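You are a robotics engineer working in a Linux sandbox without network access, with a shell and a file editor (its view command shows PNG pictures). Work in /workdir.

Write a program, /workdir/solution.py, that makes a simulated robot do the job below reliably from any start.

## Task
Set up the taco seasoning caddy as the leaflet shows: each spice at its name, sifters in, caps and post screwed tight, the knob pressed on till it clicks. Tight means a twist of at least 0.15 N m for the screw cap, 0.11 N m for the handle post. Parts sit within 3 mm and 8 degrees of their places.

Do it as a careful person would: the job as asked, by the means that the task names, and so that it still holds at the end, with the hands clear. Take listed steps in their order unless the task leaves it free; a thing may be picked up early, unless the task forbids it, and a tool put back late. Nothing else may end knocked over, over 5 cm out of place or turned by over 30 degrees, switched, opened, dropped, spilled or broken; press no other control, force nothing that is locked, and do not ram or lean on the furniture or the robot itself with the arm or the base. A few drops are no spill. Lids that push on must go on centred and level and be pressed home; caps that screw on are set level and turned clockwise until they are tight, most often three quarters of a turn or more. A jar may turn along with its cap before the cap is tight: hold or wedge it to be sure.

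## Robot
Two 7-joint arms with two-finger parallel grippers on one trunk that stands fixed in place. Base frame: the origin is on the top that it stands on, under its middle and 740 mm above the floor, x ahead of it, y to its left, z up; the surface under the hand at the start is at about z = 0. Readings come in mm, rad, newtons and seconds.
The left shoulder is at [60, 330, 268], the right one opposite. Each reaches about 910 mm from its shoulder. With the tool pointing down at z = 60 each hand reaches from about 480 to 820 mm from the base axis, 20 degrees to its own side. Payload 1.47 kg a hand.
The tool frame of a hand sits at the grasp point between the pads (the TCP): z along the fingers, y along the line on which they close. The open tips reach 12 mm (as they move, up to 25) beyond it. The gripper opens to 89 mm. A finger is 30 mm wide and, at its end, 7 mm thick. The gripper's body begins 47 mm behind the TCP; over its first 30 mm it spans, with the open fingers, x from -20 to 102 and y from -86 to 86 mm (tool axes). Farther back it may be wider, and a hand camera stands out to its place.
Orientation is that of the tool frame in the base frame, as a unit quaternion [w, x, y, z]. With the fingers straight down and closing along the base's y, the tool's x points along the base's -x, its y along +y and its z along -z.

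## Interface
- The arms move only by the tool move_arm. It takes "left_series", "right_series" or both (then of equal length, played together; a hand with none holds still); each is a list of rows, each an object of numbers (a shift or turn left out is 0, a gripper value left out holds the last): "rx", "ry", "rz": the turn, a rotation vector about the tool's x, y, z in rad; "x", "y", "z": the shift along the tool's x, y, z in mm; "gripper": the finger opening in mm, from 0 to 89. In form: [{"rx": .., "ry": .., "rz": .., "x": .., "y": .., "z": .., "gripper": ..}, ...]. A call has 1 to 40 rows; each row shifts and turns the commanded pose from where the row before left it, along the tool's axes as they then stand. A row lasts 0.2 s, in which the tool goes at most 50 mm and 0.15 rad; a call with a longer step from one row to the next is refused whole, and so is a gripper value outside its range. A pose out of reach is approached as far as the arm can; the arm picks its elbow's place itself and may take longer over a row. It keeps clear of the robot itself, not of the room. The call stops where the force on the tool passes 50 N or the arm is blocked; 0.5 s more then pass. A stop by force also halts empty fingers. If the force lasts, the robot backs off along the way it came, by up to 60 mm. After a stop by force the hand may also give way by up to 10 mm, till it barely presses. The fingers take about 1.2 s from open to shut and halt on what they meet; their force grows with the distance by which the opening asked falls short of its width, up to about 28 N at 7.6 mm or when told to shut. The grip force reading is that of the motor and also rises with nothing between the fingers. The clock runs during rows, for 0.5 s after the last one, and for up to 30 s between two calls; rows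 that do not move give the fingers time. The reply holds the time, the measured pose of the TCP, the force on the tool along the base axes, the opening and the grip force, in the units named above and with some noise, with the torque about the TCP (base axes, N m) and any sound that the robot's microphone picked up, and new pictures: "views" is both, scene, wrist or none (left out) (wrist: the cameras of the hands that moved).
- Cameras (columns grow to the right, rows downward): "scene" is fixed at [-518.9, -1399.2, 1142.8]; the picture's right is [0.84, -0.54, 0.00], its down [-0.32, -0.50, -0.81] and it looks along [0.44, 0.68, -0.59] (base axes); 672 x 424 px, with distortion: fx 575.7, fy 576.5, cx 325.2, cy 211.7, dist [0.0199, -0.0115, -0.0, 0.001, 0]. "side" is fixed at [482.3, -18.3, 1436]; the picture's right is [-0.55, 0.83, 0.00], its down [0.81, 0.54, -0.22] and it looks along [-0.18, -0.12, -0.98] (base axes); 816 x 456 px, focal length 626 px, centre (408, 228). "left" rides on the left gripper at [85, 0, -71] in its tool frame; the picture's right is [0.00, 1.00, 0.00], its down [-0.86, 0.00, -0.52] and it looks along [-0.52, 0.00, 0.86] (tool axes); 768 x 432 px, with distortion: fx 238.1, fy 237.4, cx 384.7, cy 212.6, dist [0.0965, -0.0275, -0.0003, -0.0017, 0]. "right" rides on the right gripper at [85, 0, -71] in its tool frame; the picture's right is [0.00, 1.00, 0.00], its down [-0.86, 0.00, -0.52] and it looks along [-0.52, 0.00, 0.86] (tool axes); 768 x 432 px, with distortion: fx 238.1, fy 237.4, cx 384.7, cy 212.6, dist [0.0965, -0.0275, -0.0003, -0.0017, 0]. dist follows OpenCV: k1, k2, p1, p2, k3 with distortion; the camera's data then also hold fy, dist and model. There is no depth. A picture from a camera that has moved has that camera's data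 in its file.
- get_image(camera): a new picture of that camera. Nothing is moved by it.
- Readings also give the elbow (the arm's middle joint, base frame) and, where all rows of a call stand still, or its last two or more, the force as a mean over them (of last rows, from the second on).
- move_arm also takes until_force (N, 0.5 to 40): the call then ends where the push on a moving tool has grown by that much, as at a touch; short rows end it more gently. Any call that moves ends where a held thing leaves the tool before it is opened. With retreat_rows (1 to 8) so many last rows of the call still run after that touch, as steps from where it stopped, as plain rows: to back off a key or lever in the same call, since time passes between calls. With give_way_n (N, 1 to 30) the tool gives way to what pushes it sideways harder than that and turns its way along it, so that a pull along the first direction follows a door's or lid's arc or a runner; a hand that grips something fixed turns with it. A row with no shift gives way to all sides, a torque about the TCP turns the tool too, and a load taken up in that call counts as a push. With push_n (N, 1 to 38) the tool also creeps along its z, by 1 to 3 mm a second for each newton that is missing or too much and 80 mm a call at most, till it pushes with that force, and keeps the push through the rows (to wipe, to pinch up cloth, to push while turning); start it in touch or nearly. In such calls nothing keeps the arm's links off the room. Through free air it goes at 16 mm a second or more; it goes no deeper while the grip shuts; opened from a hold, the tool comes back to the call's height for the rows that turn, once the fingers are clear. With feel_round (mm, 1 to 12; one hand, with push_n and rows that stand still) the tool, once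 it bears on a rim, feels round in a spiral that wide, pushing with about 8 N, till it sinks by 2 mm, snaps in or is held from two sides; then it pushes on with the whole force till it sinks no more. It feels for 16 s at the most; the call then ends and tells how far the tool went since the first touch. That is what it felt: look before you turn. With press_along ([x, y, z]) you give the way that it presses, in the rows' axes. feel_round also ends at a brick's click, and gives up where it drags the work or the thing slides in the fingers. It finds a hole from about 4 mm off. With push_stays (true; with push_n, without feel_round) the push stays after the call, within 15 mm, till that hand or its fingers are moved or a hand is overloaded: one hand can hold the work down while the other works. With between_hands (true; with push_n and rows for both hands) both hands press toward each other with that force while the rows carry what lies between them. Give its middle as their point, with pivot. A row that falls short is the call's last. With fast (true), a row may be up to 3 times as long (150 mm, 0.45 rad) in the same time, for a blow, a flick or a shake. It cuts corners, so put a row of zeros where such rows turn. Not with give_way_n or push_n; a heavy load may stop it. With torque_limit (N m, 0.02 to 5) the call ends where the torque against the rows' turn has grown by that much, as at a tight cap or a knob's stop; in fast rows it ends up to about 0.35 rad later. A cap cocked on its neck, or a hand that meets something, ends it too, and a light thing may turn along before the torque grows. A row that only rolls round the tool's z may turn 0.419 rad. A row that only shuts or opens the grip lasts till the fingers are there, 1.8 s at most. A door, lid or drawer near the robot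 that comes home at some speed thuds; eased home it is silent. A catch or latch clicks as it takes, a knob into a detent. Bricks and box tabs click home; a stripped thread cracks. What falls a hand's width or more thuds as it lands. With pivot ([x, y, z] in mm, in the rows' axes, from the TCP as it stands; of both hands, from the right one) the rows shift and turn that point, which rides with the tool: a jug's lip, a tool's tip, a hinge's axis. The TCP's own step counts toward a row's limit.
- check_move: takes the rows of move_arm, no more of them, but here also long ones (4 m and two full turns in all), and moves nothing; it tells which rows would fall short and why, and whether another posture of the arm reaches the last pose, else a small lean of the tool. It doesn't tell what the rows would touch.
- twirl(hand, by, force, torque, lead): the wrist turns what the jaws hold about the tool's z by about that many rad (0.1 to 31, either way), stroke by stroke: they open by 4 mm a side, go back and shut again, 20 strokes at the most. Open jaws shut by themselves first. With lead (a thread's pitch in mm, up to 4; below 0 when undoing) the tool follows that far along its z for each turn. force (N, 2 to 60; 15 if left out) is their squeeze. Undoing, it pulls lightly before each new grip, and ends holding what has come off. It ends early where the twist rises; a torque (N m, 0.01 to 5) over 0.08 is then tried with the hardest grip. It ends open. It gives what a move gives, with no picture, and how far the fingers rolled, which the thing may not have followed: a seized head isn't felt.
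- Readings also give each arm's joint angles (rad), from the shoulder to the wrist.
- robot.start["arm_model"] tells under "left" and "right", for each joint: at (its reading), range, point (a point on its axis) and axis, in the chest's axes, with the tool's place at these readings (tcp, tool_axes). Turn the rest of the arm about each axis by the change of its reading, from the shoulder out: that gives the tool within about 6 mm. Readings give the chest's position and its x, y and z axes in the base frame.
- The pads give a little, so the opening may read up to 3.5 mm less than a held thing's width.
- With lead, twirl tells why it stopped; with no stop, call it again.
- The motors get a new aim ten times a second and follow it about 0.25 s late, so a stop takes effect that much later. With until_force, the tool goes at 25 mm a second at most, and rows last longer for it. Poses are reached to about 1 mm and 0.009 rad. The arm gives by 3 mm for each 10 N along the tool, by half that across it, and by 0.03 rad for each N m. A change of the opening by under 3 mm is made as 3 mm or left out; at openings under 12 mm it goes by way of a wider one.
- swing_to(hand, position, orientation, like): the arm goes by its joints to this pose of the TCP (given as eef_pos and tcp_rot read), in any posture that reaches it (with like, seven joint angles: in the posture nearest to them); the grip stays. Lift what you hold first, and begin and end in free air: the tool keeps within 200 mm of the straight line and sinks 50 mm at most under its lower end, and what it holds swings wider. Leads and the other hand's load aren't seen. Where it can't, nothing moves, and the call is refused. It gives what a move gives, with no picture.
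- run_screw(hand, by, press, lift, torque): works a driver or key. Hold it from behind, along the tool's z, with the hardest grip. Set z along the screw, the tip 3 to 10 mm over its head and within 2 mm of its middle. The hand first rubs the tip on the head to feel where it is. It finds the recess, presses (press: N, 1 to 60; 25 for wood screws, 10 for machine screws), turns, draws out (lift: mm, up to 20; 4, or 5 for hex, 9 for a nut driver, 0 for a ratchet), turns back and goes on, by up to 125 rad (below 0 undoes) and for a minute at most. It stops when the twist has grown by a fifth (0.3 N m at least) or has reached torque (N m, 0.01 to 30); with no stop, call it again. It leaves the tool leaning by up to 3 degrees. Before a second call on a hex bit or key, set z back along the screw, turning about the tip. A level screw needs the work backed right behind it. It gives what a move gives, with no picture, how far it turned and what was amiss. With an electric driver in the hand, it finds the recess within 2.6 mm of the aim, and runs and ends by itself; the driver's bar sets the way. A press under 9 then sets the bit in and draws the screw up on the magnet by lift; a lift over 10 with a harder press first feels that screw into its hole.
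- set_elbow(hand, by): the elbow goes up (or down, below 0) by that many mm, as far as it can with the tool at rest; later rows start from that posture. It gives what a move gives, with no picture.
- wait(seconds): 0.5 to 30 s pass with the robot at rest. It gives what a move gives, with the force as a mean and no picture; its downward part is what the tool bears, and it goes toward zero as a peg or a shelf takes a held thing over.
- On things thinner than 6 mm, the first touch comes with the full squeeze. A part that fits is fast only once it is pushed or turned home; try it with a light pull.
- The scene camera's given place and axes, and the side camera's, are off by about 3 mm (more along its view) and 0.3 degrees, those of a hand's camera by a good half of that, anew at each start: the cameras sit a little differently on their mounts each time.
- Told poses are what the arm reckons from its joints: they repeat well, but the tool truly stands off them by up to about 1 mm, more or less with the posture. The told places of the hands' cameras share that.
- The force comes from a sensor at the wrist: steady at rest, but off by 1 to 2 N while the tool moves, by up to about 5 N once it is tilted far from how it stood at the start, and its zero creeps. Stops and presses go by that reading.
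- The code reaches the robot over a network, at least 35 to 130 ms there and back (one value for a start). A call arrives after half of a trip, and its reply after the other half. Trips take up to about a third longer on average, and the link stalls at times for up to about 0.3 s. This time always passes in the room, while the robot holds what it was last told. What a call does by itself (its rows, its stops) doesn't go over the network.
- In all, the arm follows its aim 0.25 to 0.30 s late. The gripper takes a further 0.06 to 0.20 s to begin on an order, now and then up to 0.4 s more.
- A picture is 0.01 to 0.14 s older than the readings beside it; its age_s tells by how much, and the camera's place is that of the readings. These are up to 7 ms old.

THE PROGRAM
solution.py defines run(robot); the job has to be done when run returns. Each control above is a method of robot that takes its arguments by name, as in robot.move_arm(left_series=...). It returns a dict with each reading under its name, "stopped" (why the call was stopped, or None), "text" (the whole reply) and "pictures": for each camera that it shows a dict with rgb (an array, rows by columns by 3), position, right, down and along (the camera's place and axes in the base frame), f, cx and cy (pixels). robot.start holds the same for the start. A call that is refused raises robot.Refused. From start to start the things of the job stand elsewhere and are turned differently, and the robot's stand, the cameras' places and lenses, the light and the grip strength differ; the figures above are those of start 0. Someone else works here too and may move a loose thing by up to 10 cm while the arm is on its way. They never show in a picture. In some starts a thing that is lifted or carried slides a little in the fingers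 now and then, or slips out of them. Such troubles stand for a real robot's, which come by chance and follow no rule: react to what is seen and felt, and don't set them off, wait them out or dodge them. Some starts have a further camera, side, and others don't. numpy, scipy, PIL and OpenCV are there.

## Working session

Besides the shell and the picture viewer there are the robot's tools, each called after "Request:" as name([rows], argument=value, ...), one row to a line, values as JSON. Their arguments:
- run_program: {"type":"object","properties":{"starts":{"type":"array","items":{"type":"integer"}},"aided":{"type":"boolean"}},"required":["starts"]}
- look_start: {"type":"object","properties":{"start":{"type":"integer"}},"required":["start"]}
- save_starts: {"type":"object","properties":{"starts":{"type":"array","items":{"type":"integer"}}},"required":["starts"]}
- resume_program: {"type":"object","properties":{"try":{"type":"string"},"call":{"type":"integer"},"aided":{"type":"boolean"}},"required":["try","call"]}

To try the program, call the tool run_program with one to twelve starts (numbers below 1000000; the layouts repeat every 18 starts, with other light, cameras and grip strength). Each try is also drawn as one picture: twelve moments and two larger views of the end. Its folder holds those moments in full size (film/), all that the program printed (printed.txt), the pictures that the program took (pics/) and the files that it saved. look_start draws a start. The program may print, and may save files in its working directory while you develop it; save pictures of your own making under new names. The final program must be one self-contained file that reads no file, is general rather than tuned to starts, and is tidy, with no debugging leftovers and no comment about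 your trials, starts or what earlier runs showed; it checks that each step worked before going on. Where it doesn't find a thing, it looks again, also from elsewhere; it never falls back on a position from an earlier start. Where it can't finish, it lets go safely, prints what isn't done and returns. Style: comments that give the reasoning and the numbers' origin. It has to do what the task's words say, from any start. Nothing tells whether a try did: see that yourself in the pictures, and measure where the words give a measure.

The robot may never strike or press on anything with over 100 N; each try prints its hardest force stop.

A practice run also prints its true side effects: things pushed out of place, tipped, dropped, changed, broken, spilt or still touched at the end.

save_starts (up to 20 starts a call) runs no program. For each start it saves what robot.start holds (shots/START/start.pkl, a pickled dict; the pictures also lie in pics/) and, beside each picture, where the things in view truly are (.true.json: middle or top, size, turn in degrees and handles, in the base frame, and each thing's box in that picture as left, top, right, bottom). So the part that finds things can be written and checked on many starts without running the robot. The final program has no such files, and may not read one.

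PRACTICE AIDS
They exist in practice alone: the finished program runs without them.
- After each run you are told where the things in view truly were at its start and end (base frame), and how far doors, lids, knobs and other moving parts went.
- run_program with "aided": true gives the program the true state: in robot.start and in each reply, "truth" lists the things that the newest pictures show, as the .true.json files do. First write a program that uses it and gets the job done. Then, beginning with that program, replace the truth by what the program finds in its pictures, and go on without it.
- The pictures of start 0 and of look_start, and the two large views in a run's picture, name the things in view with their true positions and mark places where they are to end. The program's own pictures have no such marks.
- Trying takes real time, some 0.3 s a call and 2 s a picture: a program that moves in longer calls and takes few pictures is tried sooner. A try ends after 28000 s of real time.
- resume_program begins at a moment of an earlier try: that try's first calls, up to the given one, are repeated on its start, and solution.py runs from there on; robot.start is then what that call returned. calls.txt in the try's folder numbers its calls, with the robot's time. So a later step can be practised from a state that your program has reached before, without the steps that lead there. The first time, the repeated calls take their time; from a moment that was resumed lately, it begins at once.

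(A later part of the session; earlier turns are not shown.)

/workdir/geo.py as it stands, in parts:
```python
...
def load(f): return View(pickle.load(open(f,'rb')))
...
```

```bash
cd /workdir && cat src/60_plan.py
```

```text
# ---------------------------------------------------------------- planning grasps and ways

def approach(kind):
    """The last stretch to a grasp runs straight along the fingers, from 25 mm or more clear of the part."""
    return max(55, kind.height - kind.pinch + kind.depth + 25)


def spins(kind):
    """The turns about its axis that leave a part the same; for round ones, enough to choose from."""
    return np.arange(0, 360, 90 if kind.square else 15) * DEG


def holds(kind):
    """All ways to hold a part, as (cost, lean against its axis, whether it will do for putting the
    part in, tool pose in the part's frame). The fingers always close across the axis, through a point
    at the kind's pinch height. That point may also lie near a corner of the pads, which lets a leaning
    hand pinch things close to the table. A long part that is hemmed in may be taken by another end."""
    spots = [(0, kind.pinch, kind.depth, 0), (1.5, kind.pinch, kind.depth / 2, 0)]
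    spots += [(cost, kind.pinch, depth, way * shift) for way in (-1, 1) for cost, depth, shift in
              ((2, kind.depth, 8), (3, kind.depth / 2, 9), (5, 1.5, 12.5))]
    spots += [(12, pinch, 6, 0) for pinch in {POST: (14, 60, 118), SHAKER: (18,)}.get(kind, ())]
    ways = []
    for spin, lean in grid(spins(kind), np.arange(-180, 180, 5) * DEG):
        R = pointing((0, 0, 0), spin, lean)[:3, :3]
        for cost, pinch, depth, shift in spots:
            ways.append((cost, lean, pinch == kind.pinch and abs(lean) < kind.lean + 0.01,
                         pose(pinch * UP - R @ (shift, 0, finger_reach(kind.width) - depth), R)))
    return [np.array(column) for column in zip(*ways)]


def held_balls(part, grasp):
    """The held part's rims and middle, in the tool frame; grasp is the part's pose in that frame."""
    kind = part.kind
    rings = np.vstack([at_height(kind.outline, z) for z in np.linspace(0, kind.height, 2 + int(kind.height / 35))])
    return np.c_[apply(grasp, rings), np.zeros(len(rings))]


def lean_of(grasp):
    """The tool's lean against the axis of the part that it holds."""
    return np.arctan2(grasp[0, 2], -grasp[2, 2])


def tips(kind):
    """The tilts at which a part may be set down. Flat ones settle by themselves from up to 55 degrees;
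    on their edge they are best let go leaning towards their foot, or they may fall back on their head."""
    return DEG * np.array((0, 20, 40, 85, 90, 180) if kind.flat else (0, 90))


def can_set(lean, extra=0.0):
    """Close to the table the hand can lean 45 degrees towards its camera and 60 away from it."""
    return (lean > -46 * DEG - extra) & (lean < 61 * DEG + extra)


def can_leave(arm, T, joints, kind):
    """Whether the arm, at T with these joints, can also draw back and go straight up."""
    return all(arm.solve(P, joints, 2.7) is not None for P in (backed(T, approach(kind)), shifted(T, 60 * UP)))


def roll_cost(joints):
    return 3 * max(0, abs(joints[6]) - 1.6) + 10 * max(0, abs(joints[6]) - 2.3)


def raise_clear(poses, first, last, balls, solids, margins):
    """Sets the heights of a way that runs from one height to another. Tells whether it clears the solids."""
    poses[:, 2, 3] = min(first, last)
    blocked = np.ones(len(poses), bool)
    while blocked.any() and poses[:, 2, 3].max() < 280:
        blocked[blocked] = clearance(balls, poses[blocked], solids) < margins[blocked]
        poses[blocked, 2, 3] += 8
    # One hump with gentle flanks, widened by a step because the arm cuts corners.
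    z = np.r_[first, poses[:, 2, 3], last]
    z = np.maximum(np.maximum(z[:-2], z[2:]), z[1:-1])
    z = (z - 30 * np.abs(np.subtract.outer(np.arange(len(z)), np.arange(len(z))))).max(1)
    poses[:, 2, 3] = np.minimum(np.maximum.accumulate(z), np.maximum.accumulate(z[::-1])[::-1])
    return not blocked.any()


class Planner:
    def __init__(self, room):
        self.room = room
        self.holds = {kind: holds(kind) for kind in KINDS}
        self.failed = []        # tool poses at which a grasp came to nothing

    def tried(self, tools):
        """For each tool pose, how many of those that came to nothing were much like it."""
        return sum((angle_between(tools, T) < 0.35) * (norm(tools[..., :3, 3] - T[:3, 3]) < 25) for T in self.failed)

    def fits(self, part, T, play, beside=(), gap=0.8):
        """The room that the hand has for coming in to T round the part and shutting, or None.
        It may come close to the ground and to the parts beside; the rest counts as room."""
        width, room = part.kind.width, self.room
        way = [backed(T, d) for d in (0, 12, 30, approach(part.kind))] + [shifted(T, 25 * UP)]
        close = room.ground() + [s for other in beside for s in solids_of(other)]
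        if clearance(hand_balls(width), T, close)[0] < gap:
            return None
        least = clearance(hand_balls(width + play), way, room.things([part, *beside])).min()
        if least < gap + 0.7 or clearance(hand_balls(width + play), way, close).min() < gap:
            return None
        return least

    def settings(self, arm, part, grasp, seats, beside, gap=0.8):
        """The tool poses, best first, that put the held part into one of the seats."""
        rated = []
        for seat in seats:
            T = seat @ np.linalg.inv(grasp)
            least = self.fits(part, T, 8, beside, gap)
            joints = None if least is None else arm.solve(T)
            if joints is not None and can_leave(arm, T, joints, part.kind):
                cost = 0.5 * angle_between(T, arm.tool) + roll_cost(joints)
                if part.kind is POST and seat[2, 3] > FLOOR:
                    # It must be well into its thread before it is let go: leave the wrist room to turn.
                    cost = 3 * abs(joints[6] + 2.2 * arm.sense)
                rated.append((cost + max(0, 10 - least), T))
        return [T for _, T in sorted(rated, key=lambda r: r[0])]

    def grasp(self, arm, part, seats, beside, near=None):
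        """The best grasp as (tool pose, play of the open fingers, whether it goes straight to a seat), or None.
        If none goes straight, the next best is the one that sets the part on the table most upright."""
        kind, T_part = part.kind, part.T
        if not kind.square:
            # A round part has no front: take the one that makes its y level.
            T_part = T_part @ pose(R=about_z(bearing(T_part[2, :2]) if tilt(T_part) > 0.1 else -bearing(T_part[:, 0])))
        costs, leans, proper, local = self.holds[kind]
        tools = T_part @ local
        slant = np.arccos(np.clip(-tools[:, 2, 2], -1, 1))
        # Fingers that close level are the least likely to tip the part or to push it into the ground.
        costs = np.where(slant < 62 * DEG, costs + 2 * slant + 4 * np.abs(tools[:, 2, 1]), np.inf)
        costs += 6 * self.tried(tools)
        if near is not None:
            costs += 3 * angle_between(tools, near)
        # The cheap test for the ground comes first, for all at once.
        left = np.flatnonzero(np.isfinite(costs))
        costs[left[clearance(hand_balls(kind.width), tools[left], self.room.ground()) < 0.8]] = np.inf
        under = [p for p in beside if norm(p.centre[:2] - part.centre[:2]) < 30]
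        for tip in (None, *tips(kind)):
            ends = leans - np.sign(leans) * (tip or 0)
            usable = proper if tip is None else can_set(ends)

            @functools.cache
            def leads_on(i):
                grasp = np.linalg.inv(local[i])
                if tip is None:
                    return bool(self.settings(arm, part, grasp, seats[::len(seats) // 4], beside))
                return next(self.put_downs(arm, part, grasp, [tip]), None) is not None

            # Where a hold leads does not depend on its spin round the part.
            per_spin = len(leans) // len(spins(kind))
            best = self.cheapest(arm, part, tools, np.where(usable, costs + 8 * np.abs(ends), np.inf), under,
                                 lambda i: leads_on(i % per_spin))
            if best:
                return *best, tip is None
        return None

    def cheapest(self, arm, part, tools, costs, under, will_do):
        """Of these tool poses, the cheapest that the hand can get to and lift from, and the fingers' play."""
        best, best_cost, reach, width = None, np.inf, {}, part.kind.width
        order = np.argsort(costs)[:np.isfinite(costs).sum()]
        for block in (order[i:i + 200] for i in range(0, len(order), 200)):
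            # Testing many at once for plain collisions is far quicker than the full test of each.
            block = block[costs[block] < best_cost]
            block = block[(clearance(hand_balls(width + 4), tools[block], self.room.things([part, *under])) > 1.5)
                          & (clearance(body_balls(width), tools[block], solids_of(part)) > -3)]
            for i in block:
                T, key = tools[i], tools[i, :3, :3].tobytes()
                if costs[i] >= best_cost:
                    return best
                if key not in reach:
                    reach[key] = arm.solve(T)
                if reach[key] is None:
                    continue
                rooms = [(self.fits(part, T, play, under), play) for play in (14, 8, 4)]
                rated = [(0.7 * max(0, 10 - least) + 0.5 * (14 - play), play) for least, play in rooms if least is not None]
                cost = costs[i] + min(rated)[0] + roll_cost(reach[key]) if rated else np.inf
                if cost < best_cost and can_leave(arm, T, reach[key], part.kind) and will_do(i):
                    best, best_cost = (T, min(rated)[1]), cost
        return best

    def free_spots(self, arm, part, tip):
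        """Level places with room for the part at that tilt, the best first. They are on the arm's mat or
        behind it, and well in from its outer edge, since the table beyond may be in use or at an end."""
        mat = np.linalg.inv(self.room.mats[arm.side].inverse)[:2, 3]
        places = self.room.places(mat + (90, -30 * arm.side), 191, 101, 20)
        ring = circle(part.kind.radius + max(12, np.sin(tip) * part.kind.height / 2))
        level = np.ptp(self.room.height(places[:, None, :2] + ring).reshape(len(places), -1), axis=1) == 0
        space = np.min([s.distance(places + 10 * UP) for s in self.room.things([part])], 0)
        # The hand can lean the most, both ways, at about 500 mm from the arm's foot.
        merit = np.minimum(space, 110) - 0.4 * np.abs(norm(places[:, :2] - arm.base) - 500)
        # What could not be righted where it lay may be elsewhere.
        merit -= 60 * (norm(places[:, :2] - part.centre[:2]) < 55)
        merit[~level | (space < norm(ring[0]) + 5)] = -np.inf
        spots = []
        while len(spots) < 6 and np.isfinite(merit).any():
            spots.append(places[merit.argmax()])
            merit[norm(places - spots[-1]) < 55] = -np.inf
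        return spots

    def put_downs(self, arm, part, grasp, tilts):
        """Yields tool poses that set the part on the table, at each of these tilts in turn."""
        kind, lean = part.kind, lean_of(grasp)
        for tip in tilts:
            slant = lean - np.sign(lean or 1) * tip
            R = pointing((0, 0, 0), 0, slant)[:3, :3] @ grasp[:3, :3]
            rest = pose(-R @ kind.middle * (1, 1, 0) - UP * (kind.hull @ R[2]).min(), R)
            # A flat part may be let go a few mm up, if the corners of the fingers reach the table first.
            short = 1 - clearance(hand_balls(kind.width), rest @ np.linalg.inv(grasp), self.room.ground()[:1])[0]
            if can_set(slant, 4 * DEG) and short < (10 if kind.flat else 2):
                for spot in self.free_spots(arm, part, tip):
                    rests = [pose(spot + max(0, short) * UP, about_z(yaw * DEG)) @ rest for yaw in range(0, 360, 20)]
                    for T in self.settings(arm, part, grasp, rests, (), gap=0):
                        if tip == 0 or kind.flat or self.could_right(arm, part, T @ grasp):
                            yield T

    def could_right(self, arm, part, T):
        """Whether a part that lay at T could be taken with the hand leaning 35 degrees over its top."""
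        kind = part.kind
        tool = backed(pointing(apply(T, kind.pinch * UP), bearing(T[:, 2]), -35 * DEG), finger_reach(kind.width) - kind.depth)
        way = [tool, backed(tool, approach(kind))]
        return arm.solve(tool, roll=2) is not None and clearance(hand_balls(kind.width + 14), way, self.room.things([part])).min() > 15

    def rescue(self, arm, part):
        """For a part that no proper grasp fits: (tool pose, opening, stroke) to get it into the open, or None."""
        return self.snatch(arm, part, 7, 1) or self.shove(arm, part) or self.snatch(arm, part, 3, 0)

    def snatch(self, arm, part, play, gap):
        """Pinches a flat part about its middle, at whatever angle to its axis there is room for. The fingers
        open wider than it by the play, and keep the gap from all else."""
        kind, rated = part.kind, []
        if not kind.flat:
            return None
        solids = self.room.things([part]) + self.room.ground()
        choices = grid(np.arange(-40, 41, 10) * DEG, (0, 6, -6, 11, -11), (9, 5, 2, -1))
        for yaw in np.arange(0, 360, 10) * DEG:
            across = about_z(yaw)[:, 1]
            width = np.ptp(part.hull @ across)
            tools = np.array([pointing(part.centre, yaw, lean) @ pose((-shift, 0, depth - finger_reach(width)))
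                              for lean, shift, depth in choices])
            # It may turn flat to the pads as they shut, so they need room down to its thickness.
            least = np.min([clearance(hand_balls(width + play), backed(tools, d), solids) for d in (0, 12, 30, approach(kind))]
                           + [clearance(hand_balls(kind.height), tools, solids)], 0)
            # Pads that meet its faces or its side squarely hold it best.
            askew = abs(np.sin(2 * np.arccos(np.clip(across @ part.T[:3, 2], -1, 1))))
            costs = np.abs(choices) @ (2, 0.3, 0) - 0.7 * choices[:, 2] + 3 * askew - np.minimum(least, 4)
            rated += [(cost, T, width + play) for cost, T in zip(costs[least > gap], tools[least > gap])]
        for _, T, opening in sorted(rated, key=lambda r: r[0]):
            joints = None if self.tried(T) else arm.solve(T, roll=2.3)
            if joints is not None and can_leave(arm, T, joints, kind):
                return T, opening, None
        return None

    def shove(self, arm, part):
        """Pushes a part some 55 mm with the shut fingers."""
        room, hull, fingers = self.room, part.hull, hand_balls(0)
        things, ground, body = room.things([part]), room.ground(), held_balls(part, part.T)

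        def ease(xy):
            """The hand is at its freest 450 mm from the arm's foot, and well ahead of the trunk."""
            out = norm(xy - arm.base)
            return -0.05 * abs(out - 450) - max(0, 260 - out, out - 680) - max(0, 200 - xy[0])

        rated = []
        for way in at_height(circle(1, 24), 0):
            slides = [pose(way * d + 3 * UP) for d in (0, 15, 30, 45, 60)]
            space = np.minimum(clearance(body, slides, things + ground[-1:]), 45)
            gain = space[-1] - space[0] + ease((part.centre + 60 * way)[:2]) - ease(part.centre[:2])
            if gain > 0 and space.min() > min(space[0], 2) - 2 and clearance(body, slides, ground).min() > -1:
                rated.append((gain, way))
        # Low down, so as not to topple it; best with the fingers' edges first, which stand square.
        choices = grid(hull[:, 2].min() + np.array([4, 10, 18]), (0, 25, -25, 45, -45), (0, 180, 90, 270), (21, 36, 51))
        for _, way in sorted(rated, key=lambda r: -r[0]):
            for height, lean, yaw, gap in choices[choices[:, 0] < hull[:, 2].max() - 3]:
                behind = part.centre + way * (((hull - part.centre) @ way).min() - gap)
                T = backed(pointing((*behind[:2], height), bearing(way) + yaw * DEG, lean * DEG), finger_reach(0))
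                coming = [backed(T, d) for d in (0, 15, 40, 80)]
                going = [shifted(T, way * d) for d in np.linspace(0, gap + 45, 4)]
                if clearance(fingers, coming, solids_of(part)).min() > 1 and not self.tried(T) \
                        and clearance(fingers, coming + going, things + ground).min() > 1.5 \
                        and all(arm.solve(P) is not None for P in (T, coming[-1], going[-1])):
                    return T, 0, (gap + 45) * way
        return None

    def route(self, arm, goal, balls, solids):
        """Waypoints from the arm's pose to the goal that keep 10 mm clear of everything, or None.
        The way is as low as it can be, and goes round the caddy rather than over it, so that a part
        that slips does not fall far, nor in among the shakers."""
        start = arm.tool
        a, b = start[:2, 3], goal[:2, 3]
        first = arm.solve(start, arm.joints * (1, 1, 0, 1, 1, 1, 1), roll=3.0)
        last = arm.solve(goal, roll=3.0)
        if first is None or last is None:
            return None
        # Of the two ways to turn round, the one that the last joint's range allows.
        M = goal[:3, :3] @ start[:3, :3].T
        short = np.arctan2(M[1, 0] - M[0, 1], M[0, 0] + M[1, 1])
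        needed = arm.sense * (last[0] - first[0] - last[6] + first[6])
        yaw = short + 2 * np.pi * round((needed - short) / (2 * np.pi))
        rest = turn_vector(start[:3, :3].T @ about_z(-yaw) @ goal[:3, :3])
        # Beside the robot's trunk no height gives 10 mm; there the way must only gain room as it goes.
        room_now = clearance(balls, start, self.room.fixed)[0] - 1
        vias = [(a + b) / 2]
        if norm(b - a) > 120:
            vias += [v for v in np.vstack([circle(165, 10, self.room.caddy[:2, 3]), circle(90, 6, vias[0])])
                     if norm(v - a) + norm(v - b) < 1.6 * norm(b - a)]
        # The hand changes its lean evenly on the way, or else, where the arm cannot follow that, late or early.
        for begin, end in ((0, 1), (0.5, 1), (0, 0.5)):
            ways = []
            for via in vias:
                legs = np.cumsum([0, norm(via - a) + 1e-3, norm(b - via) + 1e-3])
                t = np.linspace(0, 1, int(max(legs[2] / 20, (abs(yaw) + norm(rest) / (end - begin)) / 0.13)) + 2)
                poses = np.tile(np.eye(4), (len(t), 1, 1))
                poses[:, :3, :3] = about_z(t * yaw) @ start[:3, :3] @ turn(np.outer(np.interp(t, (begin, end), (0, 1)), rest))
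                for k in (0, 1):
                    poses[:, k, 3] = np.interp(t * legs[2], legs, (a[k], via[k], b[k]))
                if raise_clear(poses, start[2, 3], goal[2, 3], balls, solids, np.minimum(10, room_now + 0.1 * t * legs[2])):
                    over = norm(poses[:, :2, 3] - self.room.caddy[:2, 3]) < 60
                    ways.append((legs[2] * np.mean(30 + poses[:, 2, 3] - poses[:, 2, 3].min() + 200 * over), poses))
            for _, poses in sorted(ways, key=lambda w: w[0]):
                joints = first
                for T in poses[1::2]:
                    joints = None if joints is None else arm.solve(T, joints, roll=max(2.7, abs(first[6]) + 0.1))
                if joints is not None:
                    return [*poses, goal]
        return None
```

```bash
cd /workdir && cat src/90_job.py; cut -c1-220 runs/032_start816882/calls.txt | sed -n 1,60p
```

```text
# ---------------------------------------------------------------- the job

class Job:
    def __init__(self, robot):
        readings = dict(robot.start)
        self.left, self.right = self.arms = [Arm(robot, name, readings) for name in ('left', 'right')]
        self.room = Room(self.arms)
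        self.scout, self.planner = Scout(self.room), Planner(self.room)
        self.workers = {arm: Worker(arm, self.room, self.scout, self.planner) for arm in self.arms}
        self.kinds = {self.left: (SHAKER, POST), self.right: (SIFTER, CAP, KNOB)}   # what lies on each side
        self.slots = []
        self.arm, self.slot = self.left, None       # the ones at work

    def use(self, arm):
        """Only one arm is over the table at a time."""
        if arm is not self.arm:
            self.scout.park(self.arm)
            self.arm = arm
        return self.workers[arm]

    def survey(self):
        scout, room, scans = self.scout, self.room, {arm: [] for arm in self.arms}
        for arm in sorted(self.arms, key=lambda a: a.side * a.aim[1, 3]):
            arm.move(pointing((340, arm.side * 450, 280), bearing(arm.aim[:, 0])))
        for x in (340, 280, 400):
            for arm in self.arms:
                self.use(arm)
                scans[arm] += scout.scan(arm, x)
                learn_wood(arm.camera, scans[arm])
            if scout.find_furniture(scans[self.left] + scans[self.right]):
                break
        else:
            raise Trouble('the caddy, the leaflet or a mat is not to be seen')
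        close = []
        for angles in ((-135, -45, 45, 135), (-90, 0, 90, 180)):
            for arm in sorted(self.arms, key=lambda a: a is not self.arm):
                self.use(arm)
                close += scout.calibrate(arm, angles)
            pockets, margin = read_pockets(room.caddy, close)
            if margin > 0.3:        # five labels clearly seen win by about 0.7
                break
        else:
            raise Trouble('the names on the caddy cannot be read')
        for spice, k in pockets.items():
            shaker = Slot(room, SHAKER, spice, POCKETS[k])
            sifter = Slot(room, SIFTER, 'sifter of ' + spice, POCKETS[k], shaker)
            self.slots += [shaker, sifter, Slot(room, CAP, 'cap of ' + spice, POCKETS[k], sifter)]
        post = Slot(room, POST, 'post', np.eye(4))
        self.slots += [post, Slot(room, KNOB, 'knob', np.eye(4), post)]
        for arm in self.arms:
            scout.take_stock(scans[arm], self.kinds[arm], [arm.side])
        room.pegs = [cylinder(part.T, 3, 0, 10) for part in room.parts if part.kind is POST and tilt(part.T) < 0.1]

    def todo(self, kind):
        return sorted((s for s in self.slots if s.kind is kind and not s.done), key=lambda s: s.tries)

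    def begun(self, kind):
        """An open slot that has its part already. One that was found loose, but in a seat, counts too:
        pulling at it might lift a shaker or the whole caddy."""
        for slot in self.todo(kind):
            for part in self.room.strays(kind):
                if not slot.part and part.name in (kind.name, slot.name) and slot.holds(part.T):
                    slot.fill(part, part.T[2, 3])
            if slot.part:
                return slot
        return None

    def options(self, kind):
        """Yields open slots, each with a part and an arm for it. What has fallen onto the caddy has to
        go first; what gave trouble, tilts or lies comes last."""
        slots, loose = self.todo(kind), self.room.strays(kind) or self.room.loose(kind)
        pairs = [(s, p) for s in slots for p in loose if p.name == s.name] if kind is SHAKER else [(slots[0], p) for p in loose]
        pairs.sort(key=lambda sp: (sp[0].tries, tilt(sp[1].T) > 0.1, tilt(sp[1].T) > 0.8))
        for arm in sorted(self.arms, key=lambda a: kind not in self.kinds[a]):
            for slot, part in pairs:
                # An arm works on its own side and on the caddy, never under the other arm.
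                if arm.side * (part.centre[1] - self.room.caddy[1, 3]) > -150:
                    yield slot, part, arm

    def choose(self, kind):
        """The first of the options that has a grasp, with that grasp."""
        for slot, part, arm in self.options(kind):
            plan = self.workers[arm].plan(part, slot)
            if plan:
                return slot, part, arm, plan
        return None

    def make_room(self, kind):
        """Nothing can be grasped: gets a part into the open, or takes away a shaker that hems it in."""
        for self.slot, part, arm in self.options(kind):
            if self.planner.rescue(arm, part):
                self.use(arm).rescue(part)
                raise Trouble(f'the {part.name} was moved into the open')
        for part in self.room.strays(kind):
            shakers = [s for s in self.slots if s.kind is SHAKER and s.part]
            for slot in sorted(shakers, key=lambda s: norm((s.part.centre - part.centre)[:2])):
                if self.take_out(slot):
                    raise Trouble(f'the {slot.name} was taken out to get at the {part.name}')
        self.scout.doubts.clear()       # one of the finds that were doubted may be the true one
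        raise Lost(f'no {kind.name} is to be found or grasped')

    def take_out(self, slot):
        """Sets a shaker on the table with whatever is on it, if a hand can grasp it and has a place for it."""
        shaker = slot.part
        slot.empty()
        for arm, worker in self.workers.items():
            plan = worker.plan(shaker, slot)
            if plan and next(self.planner.put_downs(arm, shaker, np.linalg.inv(plan[0]) @ shaker.T, [0]), None) is not None:
                self.slot = slot
                self.use(arm).pick(shaker, slot, plan)
                worker.lay_down()
                shaker.kept = shaker not in self.room.strays(SHAKER)
                return True
        slot.finish(shaker)
        return False

    def advance(self, kind):
        """Gets one more part of this kind into its slot and fastens it."""
        # Shakers that were taken out go back as soon as the part that was among them is on the table.
        dug_out = kind is not SHAKER and self.todo(SHAKER)
        if dug_out and not self.room.strays(kind):
            return self.advance(SHAKER)
        slot = self.begun(kind)
        if slot is None:
            choice = self.choose(kind)
            if choice is None and not dug_out:
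                self.search_all(kind)
                if self.begun(kind):
                    return None
                choice = self.choose(kind)
            if choice is None:
                return self.make_room(kind)
            slot, part, arm, plan = choice
        self.slot = slot
        slot.tries += 1
        if slot.part is None:
            worker = self.use(arm)
            if not worker.pick(part, slot, plan) or dug_out:
                worker.lay_down()
                raise Trouble(f'the {part.name} was set down for a better grasp')
            worker.insert(slot)
            if kind is POST:
                worker.start_thread(kind.torque)
            worker.let_go()
            slot.fill(part, worker.inspect(slot))
        self.workers[self.arm].fasten(slot)

    def look_again(self, kind):
        """After any trouble: empties the hand, sees what the slot holds, and where all loose parts are."""
        arm, scout, slot = self.arm, self.scout, self.slot
        worker = self.workers[arm]
        worker.free_hand()
        shots = [arm.look()] + scout.views(arm, arm.tool[:3, 3] * (1, 1, 0)) + scout.scan(arm)
        scout.refind_caddy(shots)
        if slot and not slot.done:
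            close = scout.views(arm, apply(slot.seats(slot.kind.rest)[0], slot.kind.middle)) or [arm.look()]
            height = worker.sitting(slot, close)
            slot.empty()
            if height is not None:
                slot.fill(Part(slot.kind, np.eye(4)), height)
            shots += close
        scout.take_stock(shots, [k for k in KINDS if k is kind or k in self.kinds[arm] or self.todo(k) and k is SHAKER], [arm.side])

    def search_all(self, kind):
        """Looks over the whole table with both hands, from other places than before."""
        shots = []
        for arm in sorted(self.arms, key=lambda a: a is not self.arm):
            self.use(arm)
            shots += self.scout.scan(arm, 230) + self.scout.scan(arm, 450)
            shots += self.scout.views(arm, self.room.caddy[:3, 3] + 100 * UP, (-100, 0, 100), 3)
        self.scout.take_stock(shots, [kind], [1, -1])

    def run(self):
        """The leaflet's order: shakers, sifters, caps, post, knob."""
        self.survey()
        for kind in KINDS:
            upset, patience = False, 28
            while self.todo(kind):
                try:
                    if upset:
                        self.look_again(kind)
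                    upset = False
                    self.advance(kind)
                except Trouble as trouble:
                    # Righting one fallen part may take four rounds; a fruitless search is hardly worth more than three.
                    upset, patience = True, patience - (8 if isinstance(trouble, Lost) else 1)
                    if patience < 0:
                        raise
                    print(f'{trouble}; looking again')

    def leave(self):
        self.workers[self.arm].free_hand()
        self.scout.park(self.arm)


def run(robot):
    job = Job(robot)
    for step in (job.run, job.leave):
        try:
            step()
        except Exception as trouble:        # whatever it was, the hand is still to be emptied and drawn clear
            print(f'Stopped: {trouble}')
    missing = [slot.name for slot in job.slots if not slot.done] if job.slots else ['everything']
    print('Not done: ' + ', '.join(missing) if missing else 'The caddy is set up.')
1 2.9 s move_arm
2 5.0 s move_arm
3 7.6 s swing_to
4 7.7 s get_image
5 9.2 s swing_to
6 9.2 s get_image
7 10.5 s swing_to
8 10.5 s get_image
9 12.0 s swing_to
10 12.0 s get_image
11 13.4 s swing_to
12 13.4 s get_image
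13 16.0 s swing_to
14 18.9 s swing_to
15 18.9 s get_image
16 20.4 s swing_to
17 20.5 s get_image
18 21.7 s swing_to
19 21.8 s get_image
20 23.2 s swing_to
21 23.3 s get_image
22 24.6 s swing_to
23 24.7 s get_image
24 31.9 s swing_to
25 31.9 s get_image
26 34.5 s swing_to
27 34.5 s get_image
28 37.0 s swing_to
29 37.1 s get_image
30 39.7 s swing_to
31 39.7 s get_image
32 42.9 s swing_to
33 45.9 s swing_to
34 46.0 s get_image
35 48.6 s swing_to
36 48.6 s get_image
37 51.1 s swing_to
38 51.2 s get_image
39 53.7 s swing_to
40 53.8 s get_image
41 77.5 s swing_to
42 77.6 s get_image
43 79.2 s move_arm
44 79.2 s get_image
45 80.3 s move_arm
46 83.3 s move_arm
47 83.3 s get_image
48 85.3 s move_arm
49 86.5 s move_arm
50 86.6 s get_image
51 91.7 s move_arm
52 91.8 s get_image
53 92.8 s move_arm
54 94.8 s move_arm
55 95.8 s move_arm
56 97.4 s move_arm
57 97.5 s get_image
58 97.5 s check_move
59 98.5 s move_arm
60 101.1 s swing_to
```

```bash
cd /workdir && cat src/70_look.py; ls runs/032_start816882/pics | grep left.png | tr '\n' ' ' | cut -c1-3000
```

```text
# ---------------------------------------------------------------- getting about and looking

SAFE = 195              # with the TCP this high, the empty hand passes over the post on its peg
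CAMERA = (85, 0, -71)   # in the tool frame; it looks 31 degrees off the fingers


class Scout:
    """Moves the empty hands about, and keeps the room up to date from what they see."""

    def __init__(self, room):
        self.room = room
        self.doubts = []        # finds at which a pick came to nothing
        self.hemmed = []        # parts that, seen from close by, had no room for a grasp

    def is_free(self, poses, margin):
        return clearance(hand_balls(70), poses, self.room.things()).min() > margin

    def lifted(self, arm, T, leaving=False):
        """T at a height to travel at, with a free straight way between the two. If it has to be, the hand is
        also drawn back along its fingers or to the middle of the arm's reach, and set upright."""
        middle = arm.base + 380 * unit(T[:2, 3] - arm.base) if T[0, 3] > 200 else (340, T[1, 3])
        lean = turn_vector((np.linalg.inv(T) @ pointing(T[:3, 3], yaw_of(T)))[:3, :3])
        things, balls, rated = self.room.things(), hand_balls(50), []
        # A hand that stands in among loose things may have to brush them, but never the robot or the furniture.
        least = min(0, clearance(balls, T, self.room.fixed)[0] - 1)
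        for righted, share, back, height in grid((0, 0.5, 1), np.linspace(0, 1, 9), (0, 1), (SAFE, SAFE + 35)):
            rise = max(0, height - T[2, 3])
            shift = np.r_[share * (middle - T[:2, 3]) - back * rise * T[:2, 2], rise]
            way = [shifted(T, t * shift) @ pose(R=turn(t * righted * lean)) for t in np.linspace(0.2, 1, 9)]
            if self.is_free(way[-1:], 14) and arm.solve(way[-1], arm.joints if leaving else None, np.pi) is not None \
                    and clearance(balls, way, self.room.fixed).min() > least and (not leaving or arm.can_go(way[-1])):
                rated.append((clearance(balls, way, things).min(), way[-1]))
                if rated[-1][0] > 2:
                    break
        if not rated:
            raise NoWay(f'the {arm.name} hand cannot get above {T[:2, 3].round()}')
        return max(rated, key=lambda r: r[0])[1]

    def legs(self, arm, start, end, splits=3):
        """Joint angles to swing through, or None. A swing that would bulge into something is cut in two."""
        path = np.array([arm.forward(joints)[0] for joints in np.linspace(start, end, 25)])
        if path[:, 2, 3].min() > SAFE - 25 and self.is_free(path[1:-1], 10):
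            return [end]
        half_way = (path[0, :3, 3] + path[-1, :3, 3]) / 2
        for shift in ((0, 0, 0), (0, 0, 40), (*80 * unit(arm.base - half_way[:2]), 40)) if splits else ():
            middle = pose(half_way + shift, path[12, :3, :3])
            joints = arm.solve(middle, (start + end) / 2, np.pi)
            if joints is not None and self.is_free([middle], 14):
                halves = [self.legs(arm, a, b, splits - 1) for a, b in ((start, joints), (joints, end))]
                if all(halves):
                    return halves[0] + halves[1]
        return None

    def travel(self, arm, goal):
        """Goes by the joints, which also brings the elbow back to the top; up and over if need be."""
        over, end = goal, arm.solve(goal, roll=np.pi)
        legs = end is not None and self.legs(arm, arm.joints, end, 0)
        if not legs:
            up, over = self.lifted(arm, arm.aim, leaving=True), self.lifted(arm, goal)
            if not np.allclose(up, arm.aim):
                arm.move(up)
            legs = self.legs(arm, arm.joints, arm.solve(over, roll=np.pi))
        if not legs:
            raise NoWay(f'there is no free way for the {arm.name} hand')
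        for joints in legs:
            arm.swing(over if joints is legs[-1] else arm.forward(joints)[0], joints)
        if not np.allclose(over, goal):
            arm.move(goal)

    def park(self, arm):
        self.travel(arm, pointing((300, arm.side * 580, 240), arm.side * 30 * DEG))

    def visit(self, arm, poses, most=9):
        """A picture from each of the poses that can be got to."""
        shots = []
        for T in poses:
            if len(shots) < most and arm.solve(T, roll=2.7) is not None and self.is_free([T], 12):
                try:
                    self.travel(arm, T)
                except NoWay:
                    continue
                shots.append(arm.look())
        return shots

    def scan(self, arm, x=340):
        """Straight down from 310 mm, where a picture takes in 1000 by 550 mm, along the arm's side."""
        T = pointing((0, 0, 0), -arm.side * 90 * DEG, 31 * DEG)
        return self.visit(arm, [shifted(T, (x, arm.side * y, 310) - apply(T, CAMERA)) for y in (590, 440, 290, 140, -10)])

    def views(self, arm, point, angles=(-55, 55, -110, 110, 0), most=2):
        """Close pictures of a point from several sides; the angles count from the side away from the arm."""
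        # Near the trunk or its own foot, and at the end of its reach, the hand has to stand off and look across.
        away = np.array([max(point[0], 200), point[1]]) - arm.base
        over = np.r_[arm.base + np.clip(norm(away), 260, 640) * unit(away), max(175, point[2] + 85)]
        yaws = bearing(away) + DEG * np.array(angles)
        return self.visit(arm, [pointing(over + about_z(yaw)[:, 0] * 25, yaw) for yaw in yaws], most)

    def calibrate(self, arm, angles):
        """Seen from four sides, the caddy must stay in one place: that shows how the camera really sits."""
        shots = self.views(arm, self.room.caddy[:3, 3], angles, 4)
        T, change = fit(CADDY, self.room.caddy, shots, (3, 3, 0, 0, 0, 0.03, 1.7, 1.7, 3, 0.004, 0.004, 0.004),
                        (5, 4, 3, 2, 1.5, 1, 1, 1))
        arm.camera.mount = change @ arm.camera.mount
        self.room.move_caddy(T)
        return shots

    def find_furniture(self, shots):
        """The caddy, the leaflet behind it, and a mat on each side. Tells whether all four were found:
        each has a support of 0.4 or more, and a chance line-up of other edges about 0.2."""
        room = self.room
        caddy, quality = find_standing(CADDY, grid(np.arange(180, 560, 9), np.arange(-400, 400, 9), np.arange(0, 72, 9) * DEG), shots)

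        def near_caddy(model, x, y):
            around = grid(np.arange(-80, 81, 8) + x, np.arange(-96, 97, 8) + y, np.arange(-20, 21, 4) * DEG)
            return find_standing(model, around + (*caddy[:2, 3], 0), shots)

        leaflet = near_caddy(LEAFLET, 200, 0)
        mats = [near_caddy(marking(oblong(*halves, 12, 2), MAT, 0, spacing=15), 0, side * 280) for side, halves in MATS.items()]
        if min(quality, *(q for _, q in (leaflet, *mats))) < 0.27:
            return False
        room.move_caddy(caddy)
        room.add_leaflet(leaflet[0])
        room.mats = {side: Solid(T, *MATS[side], -50, MAT, 12) for side, (T, _) in zip(MATS, mats)}
        return True

    def follow_caddy(self, shots):
        """The caddy stands loose and creeps under the work. Tells whether it is still about there."""
        for shot in shots:
            shot.hide(self.room.blinds())
        T = fit(CADDY, self.room.caddy, shots, (2, 2, 0, 0, 0, 0.025))[0]
        seen = support(CADDY, T[None], shots)[0][0] > 0.25
        if seen:
            self.room.move_caddy(T)
        return seen

    def refind_caddy(self, shots):
        """Searches 130 mm and 36 degrees round its last pose; a turn of 72 would confuse the pockets."""
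        if not self.follow_caddy(shots):
            T = self.room.caddy
            for shot in shots:
                shot.hide([])
            T, quality = find_standing(CADDY, grid(*[np.arange(-130, 131, 6)] * 2, np.arange(-33, 34, 6) * DEG)
                                       + (*T[:2, 3], bearing(T[:, 0])), shots)
            if quality > 0.15:
                self.room.move_caddy(T)
                self.follow_caddy(shots)

    def take_stock(self, shots, kinds, sides):
        """Finds the loose parts of these kinds afresh, on the left (1) or right (-1) of the table or both."""
        room = self.room

        def within(points):
            return np.any([side * (points[..., 1] - room.caddy[1, 3]) > -150 for side in sides], 0)

        room.parts = [p for p in room.parts if p.kind not in kinds or p in room.mounted or p.kept or not within(p.centre)]
        for shot in shots:
            shot.hide(room.blinds())
        places = room.places(np.array([340, 0]), 360, 760)
        places = np.vstack([places[within(places)], room.perches()])
        for kind in kinds:
            known = [*room.mounted, *room.loose(kind)]
            taken = [p.name for p in known if p.kind is kind]
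            found = find(kind, places, shots, known) if len(taken) < kind.count else []
            for part in found:
                part.T = next((p.T for p in self.hemmed if p.kind is kind and lie_alike(p, part)), part.T)
                part.rating /= 1 + sum(overlap(part, d) for d in self.doubts if d.kind is kind)
            found = [part for part in found if part.rating > 4]
            for part in found:
                # A fallen part is the rarer thing, and so is more often a label or a shadow that looks like one.
                part.rating /= 1 + 0.4 * (tilt(part.T) > 0.8)
            found.sort(key=lambda p: -p.rating)
            room.parts += name_shakers(found, shots, taken) if kind is SHAKER else found[:kind.count - len(taken)]

    def refit(self, part, model, shots):
        """Corrects a part's pose from close pictures; the last of them must still show it there."""
        kind, room = part.kind, self.room
        for shot in shots:
            shot.hide(room.blinds([part]))
        # Glass shows edges within edges, so a shaker's fit may stick: it is begun from several places.
        offsets = np.vstack([np.zeros(2), circle(3, 6 if kind is SHAKER else 3)])
        found = best_fit(kind, model, [shifted(part.T, (x, y, 0)) for x, y in offsets], shots, (6, 4, 3, 2, 1.5, 1, 1))
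        # From so near, a part has a support of 0.3 to 0.7, between the fingers 0.2 or more; its empty place about 0.1.
        if found.quality < 0.22 or support(model, found.T[None], shots[-1:])[0][0] < 0.17:
            raise Trouble(f'the {part.name} is not where it was seen')
        part.T, part.quality = self.settled(kind, found.T), found.quality

    def settled(self, kind, T):
        """Takes the small errors of tilt and height out of the pose of a part that rests on level ground."""
        up, k = T[2, :3], np.abs(T[2, :3]).argmax()
        face = np.eye(3)[k] * np.sign(up[k]) if kind.square or k == 2 else unit(up * (1, 1, 0))
        # One end may be up on a mat; a tilt of less than half that is an error of the fit.
        if norm(np.cross(face, up)) * (kind.width if k == 2 else max(kind.width, kind.height)) > MAT / 2:
            return T
        R = T[:3, :3] @ turn(np.cross(face, up))
        T = pose(apply(T, kind.middle) - R @ kind.middle, R)
        hull = apply(T, kind.hull)
        gaps = self.room.height(hull[:, :2]) - hull[:, 2].min()
        gap = gaps[np.abs(gaps).argmin()]
        return shifted(T, gap * UP) if abs(gap) < MAT / 2 else T
000_left.png 005_left.png 007_left.png 010_left.png 012_left.png 014_left.png 041_left.png 044_left.png 046_left.png 049_left.png 052_left.png 054_left.png 058_left.png 061_left.png 064_left.png 070_left.png 075_left.png 078_left.png 080_left.png 084_left.png 087_left.png 090_left.png 095_left.png 101_left.png 104_left.png 106_left.png 109_left.png 113_left.png 122_left.png 127_left.png 129_left.png 132_left.png 134_left.png 136_left.png 138_left.png 140_left.png 142_left.png 145_left.png 148_left.png 150_left.png 153_left.png 155_left.png 157_left.png 160_left.png 162_left.png 164_left.png 166_left.png 168_left.png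 170_left.png 172_left.png 175_left.png 177_left.png 180_left.png 183_left.png 185_left.png 191_left.png 196_left.png 198_left.png 200_left.png 204_left.png 207_left.png 210_left.png 216_left.png 221_left.png 223_left.png 225_left.png 227_left.png 229_left.png 232_left.png 234_left.png 236_left.png 238_left.png 240_left.png 242_left.png 244_left.png 273_left.png 275_left.png 278_left.png 282_left.png 287_left.png 289_left.png 292_left.png 294_left.png 296_left.png 298_left.png 300_left.png 302_left.png 304_left.png 307_left.png 309_left.png 312_left.png 317_left.png 319_left.png 321_left.png 323_left.png 325_left.png 327_left.png 329_left.png 332_left.png 334_left.png 337_left.png 339_left.png 341_left.png 343_left.png 345_left.png 347_left.png 349_left.png 351_left.png 353_left.png 355_left.png 357_left.png 429_left.png 431_left.png 433_left.png 436_left.png 438_left.png 440_left.png 442_left.png 444_left.png 446_left.png 448_left.png 450_left.png 454_left.png 456_left.png 458_left.png 460_left.png 462_left.png 464_left.png 466_left.png 468_left.png 470_left.png 472_left.png 475_left.png 477_left.png 479_left.png 481_left.png 483_left.png 485_left.png 487_left.png 489_left.png 491_left.png 493_left.png 495_left.png 
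```

```bash
cd /workdir && python3 - <<'E'
from PIL import Image, ImageDraw
import json
run='runs/032_start816882/pics/'
ids=[104,106,109,113,122,127,129,148,150]
W,H=640,360
M=Image.new('RGB',(W*3,H*3))
for k,i in enumerate(ids):
    im=Image.open(f'{run}{i:03d}_left.png').convert('RGB').resize((W,H))
    p=json.load(open(f'{run}{i:03d}_left.json'))
    ImageDraw.Draw(im).text((4,4),f"{i} cam {[round(v) for v in p['position']]}",fill=(255,255,0))
    M.paste(im,((k%3)*W,(k//3)*H))
M.save('tmp/v.png')
E
sed -n 95,175p runs/032_start816882/calls.txt | tr '\n' ';'
```

```text
95 142.8 s move_arm;96 143.6 s move_arm;97 144.6 s move_arm;98 146.3 s move_arm;99 147.2 s move_arm;100 148.3 s move_arm;101 149.9 s move_arm;102 150.0 s get_image;103 150.1 s check_move;104 150.9 s move_arm;105 152.1 s swing_to;106 152.9 s move_arm;107 153.0 s get_image;108 155.8 s swing_to;109 155.8 s get_image;110 160.6 s swing_to;111 160.6 s get_image;112 162.1 s swing_to;113 162.1 s get_image;114 163.4 s swing_to;115 163.4 s get_image;116 164.9 s swing_to;117 164.9 s get_image;118 166.3 s swing_to;119 166.3 s get_image;120 168.1 s swing_to;121 168.2 s get_image;122 171.1 s swing_to;123 171.1 s get_image;124 192.3 s swing_to;125 192.4 s get_image;126 194.0 s move_arm;127 194.0 s get_image;128 195.3 s move_arm;129 197.1 s move_arm;130 197.1 s get_image;131 198.8 s swing_to;132 198.8 s get_image;133 201.7 s swing_to;134 201.7 s get_image;135 206.5 s swing_to;136 206.5 s get_image;137 208.0 s swing_to;138 208.0 s get_image;139 209.3 s swing_to;140 209.3 s get_image;141 210.8 s swing_to;142 210.8 s get_image;143 212.2 s swing_to;144 212.2 s get_image;145 213.9 s swing_to;146 213.9 s get_image;147 216.8 s swing_to;148 216.9 s get_image;149 250.5 s swing_to;150 250.5 s get_image;151 252.2 s move_arm;152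 252.2 s get_image;153 253.1 s move_arm;154 256.1 s move_arm;155 256.1 s get_image;156 258.2 s move_arm;157 259.4 s move_arm;158 259.4 s get_image;159 263.2 s move_arm;160 263.2 s get_image;161 264.3 s move_arm;162 266.3 s move_arm;163 267.3 s move_arm;164 268.9 s move_arm;165 268.9 s get_image;166 269.0 s check_move;167 270.0 s move_arm;168 272.4 s swing_to;169 273.2 s move_arm;170 273.2 s get_image;171 275.1 s swing_to;172 275.1 s get_image;173 277.0 s move_arm;174 277.0 s get_image;175 278.1 s move_arm;
```

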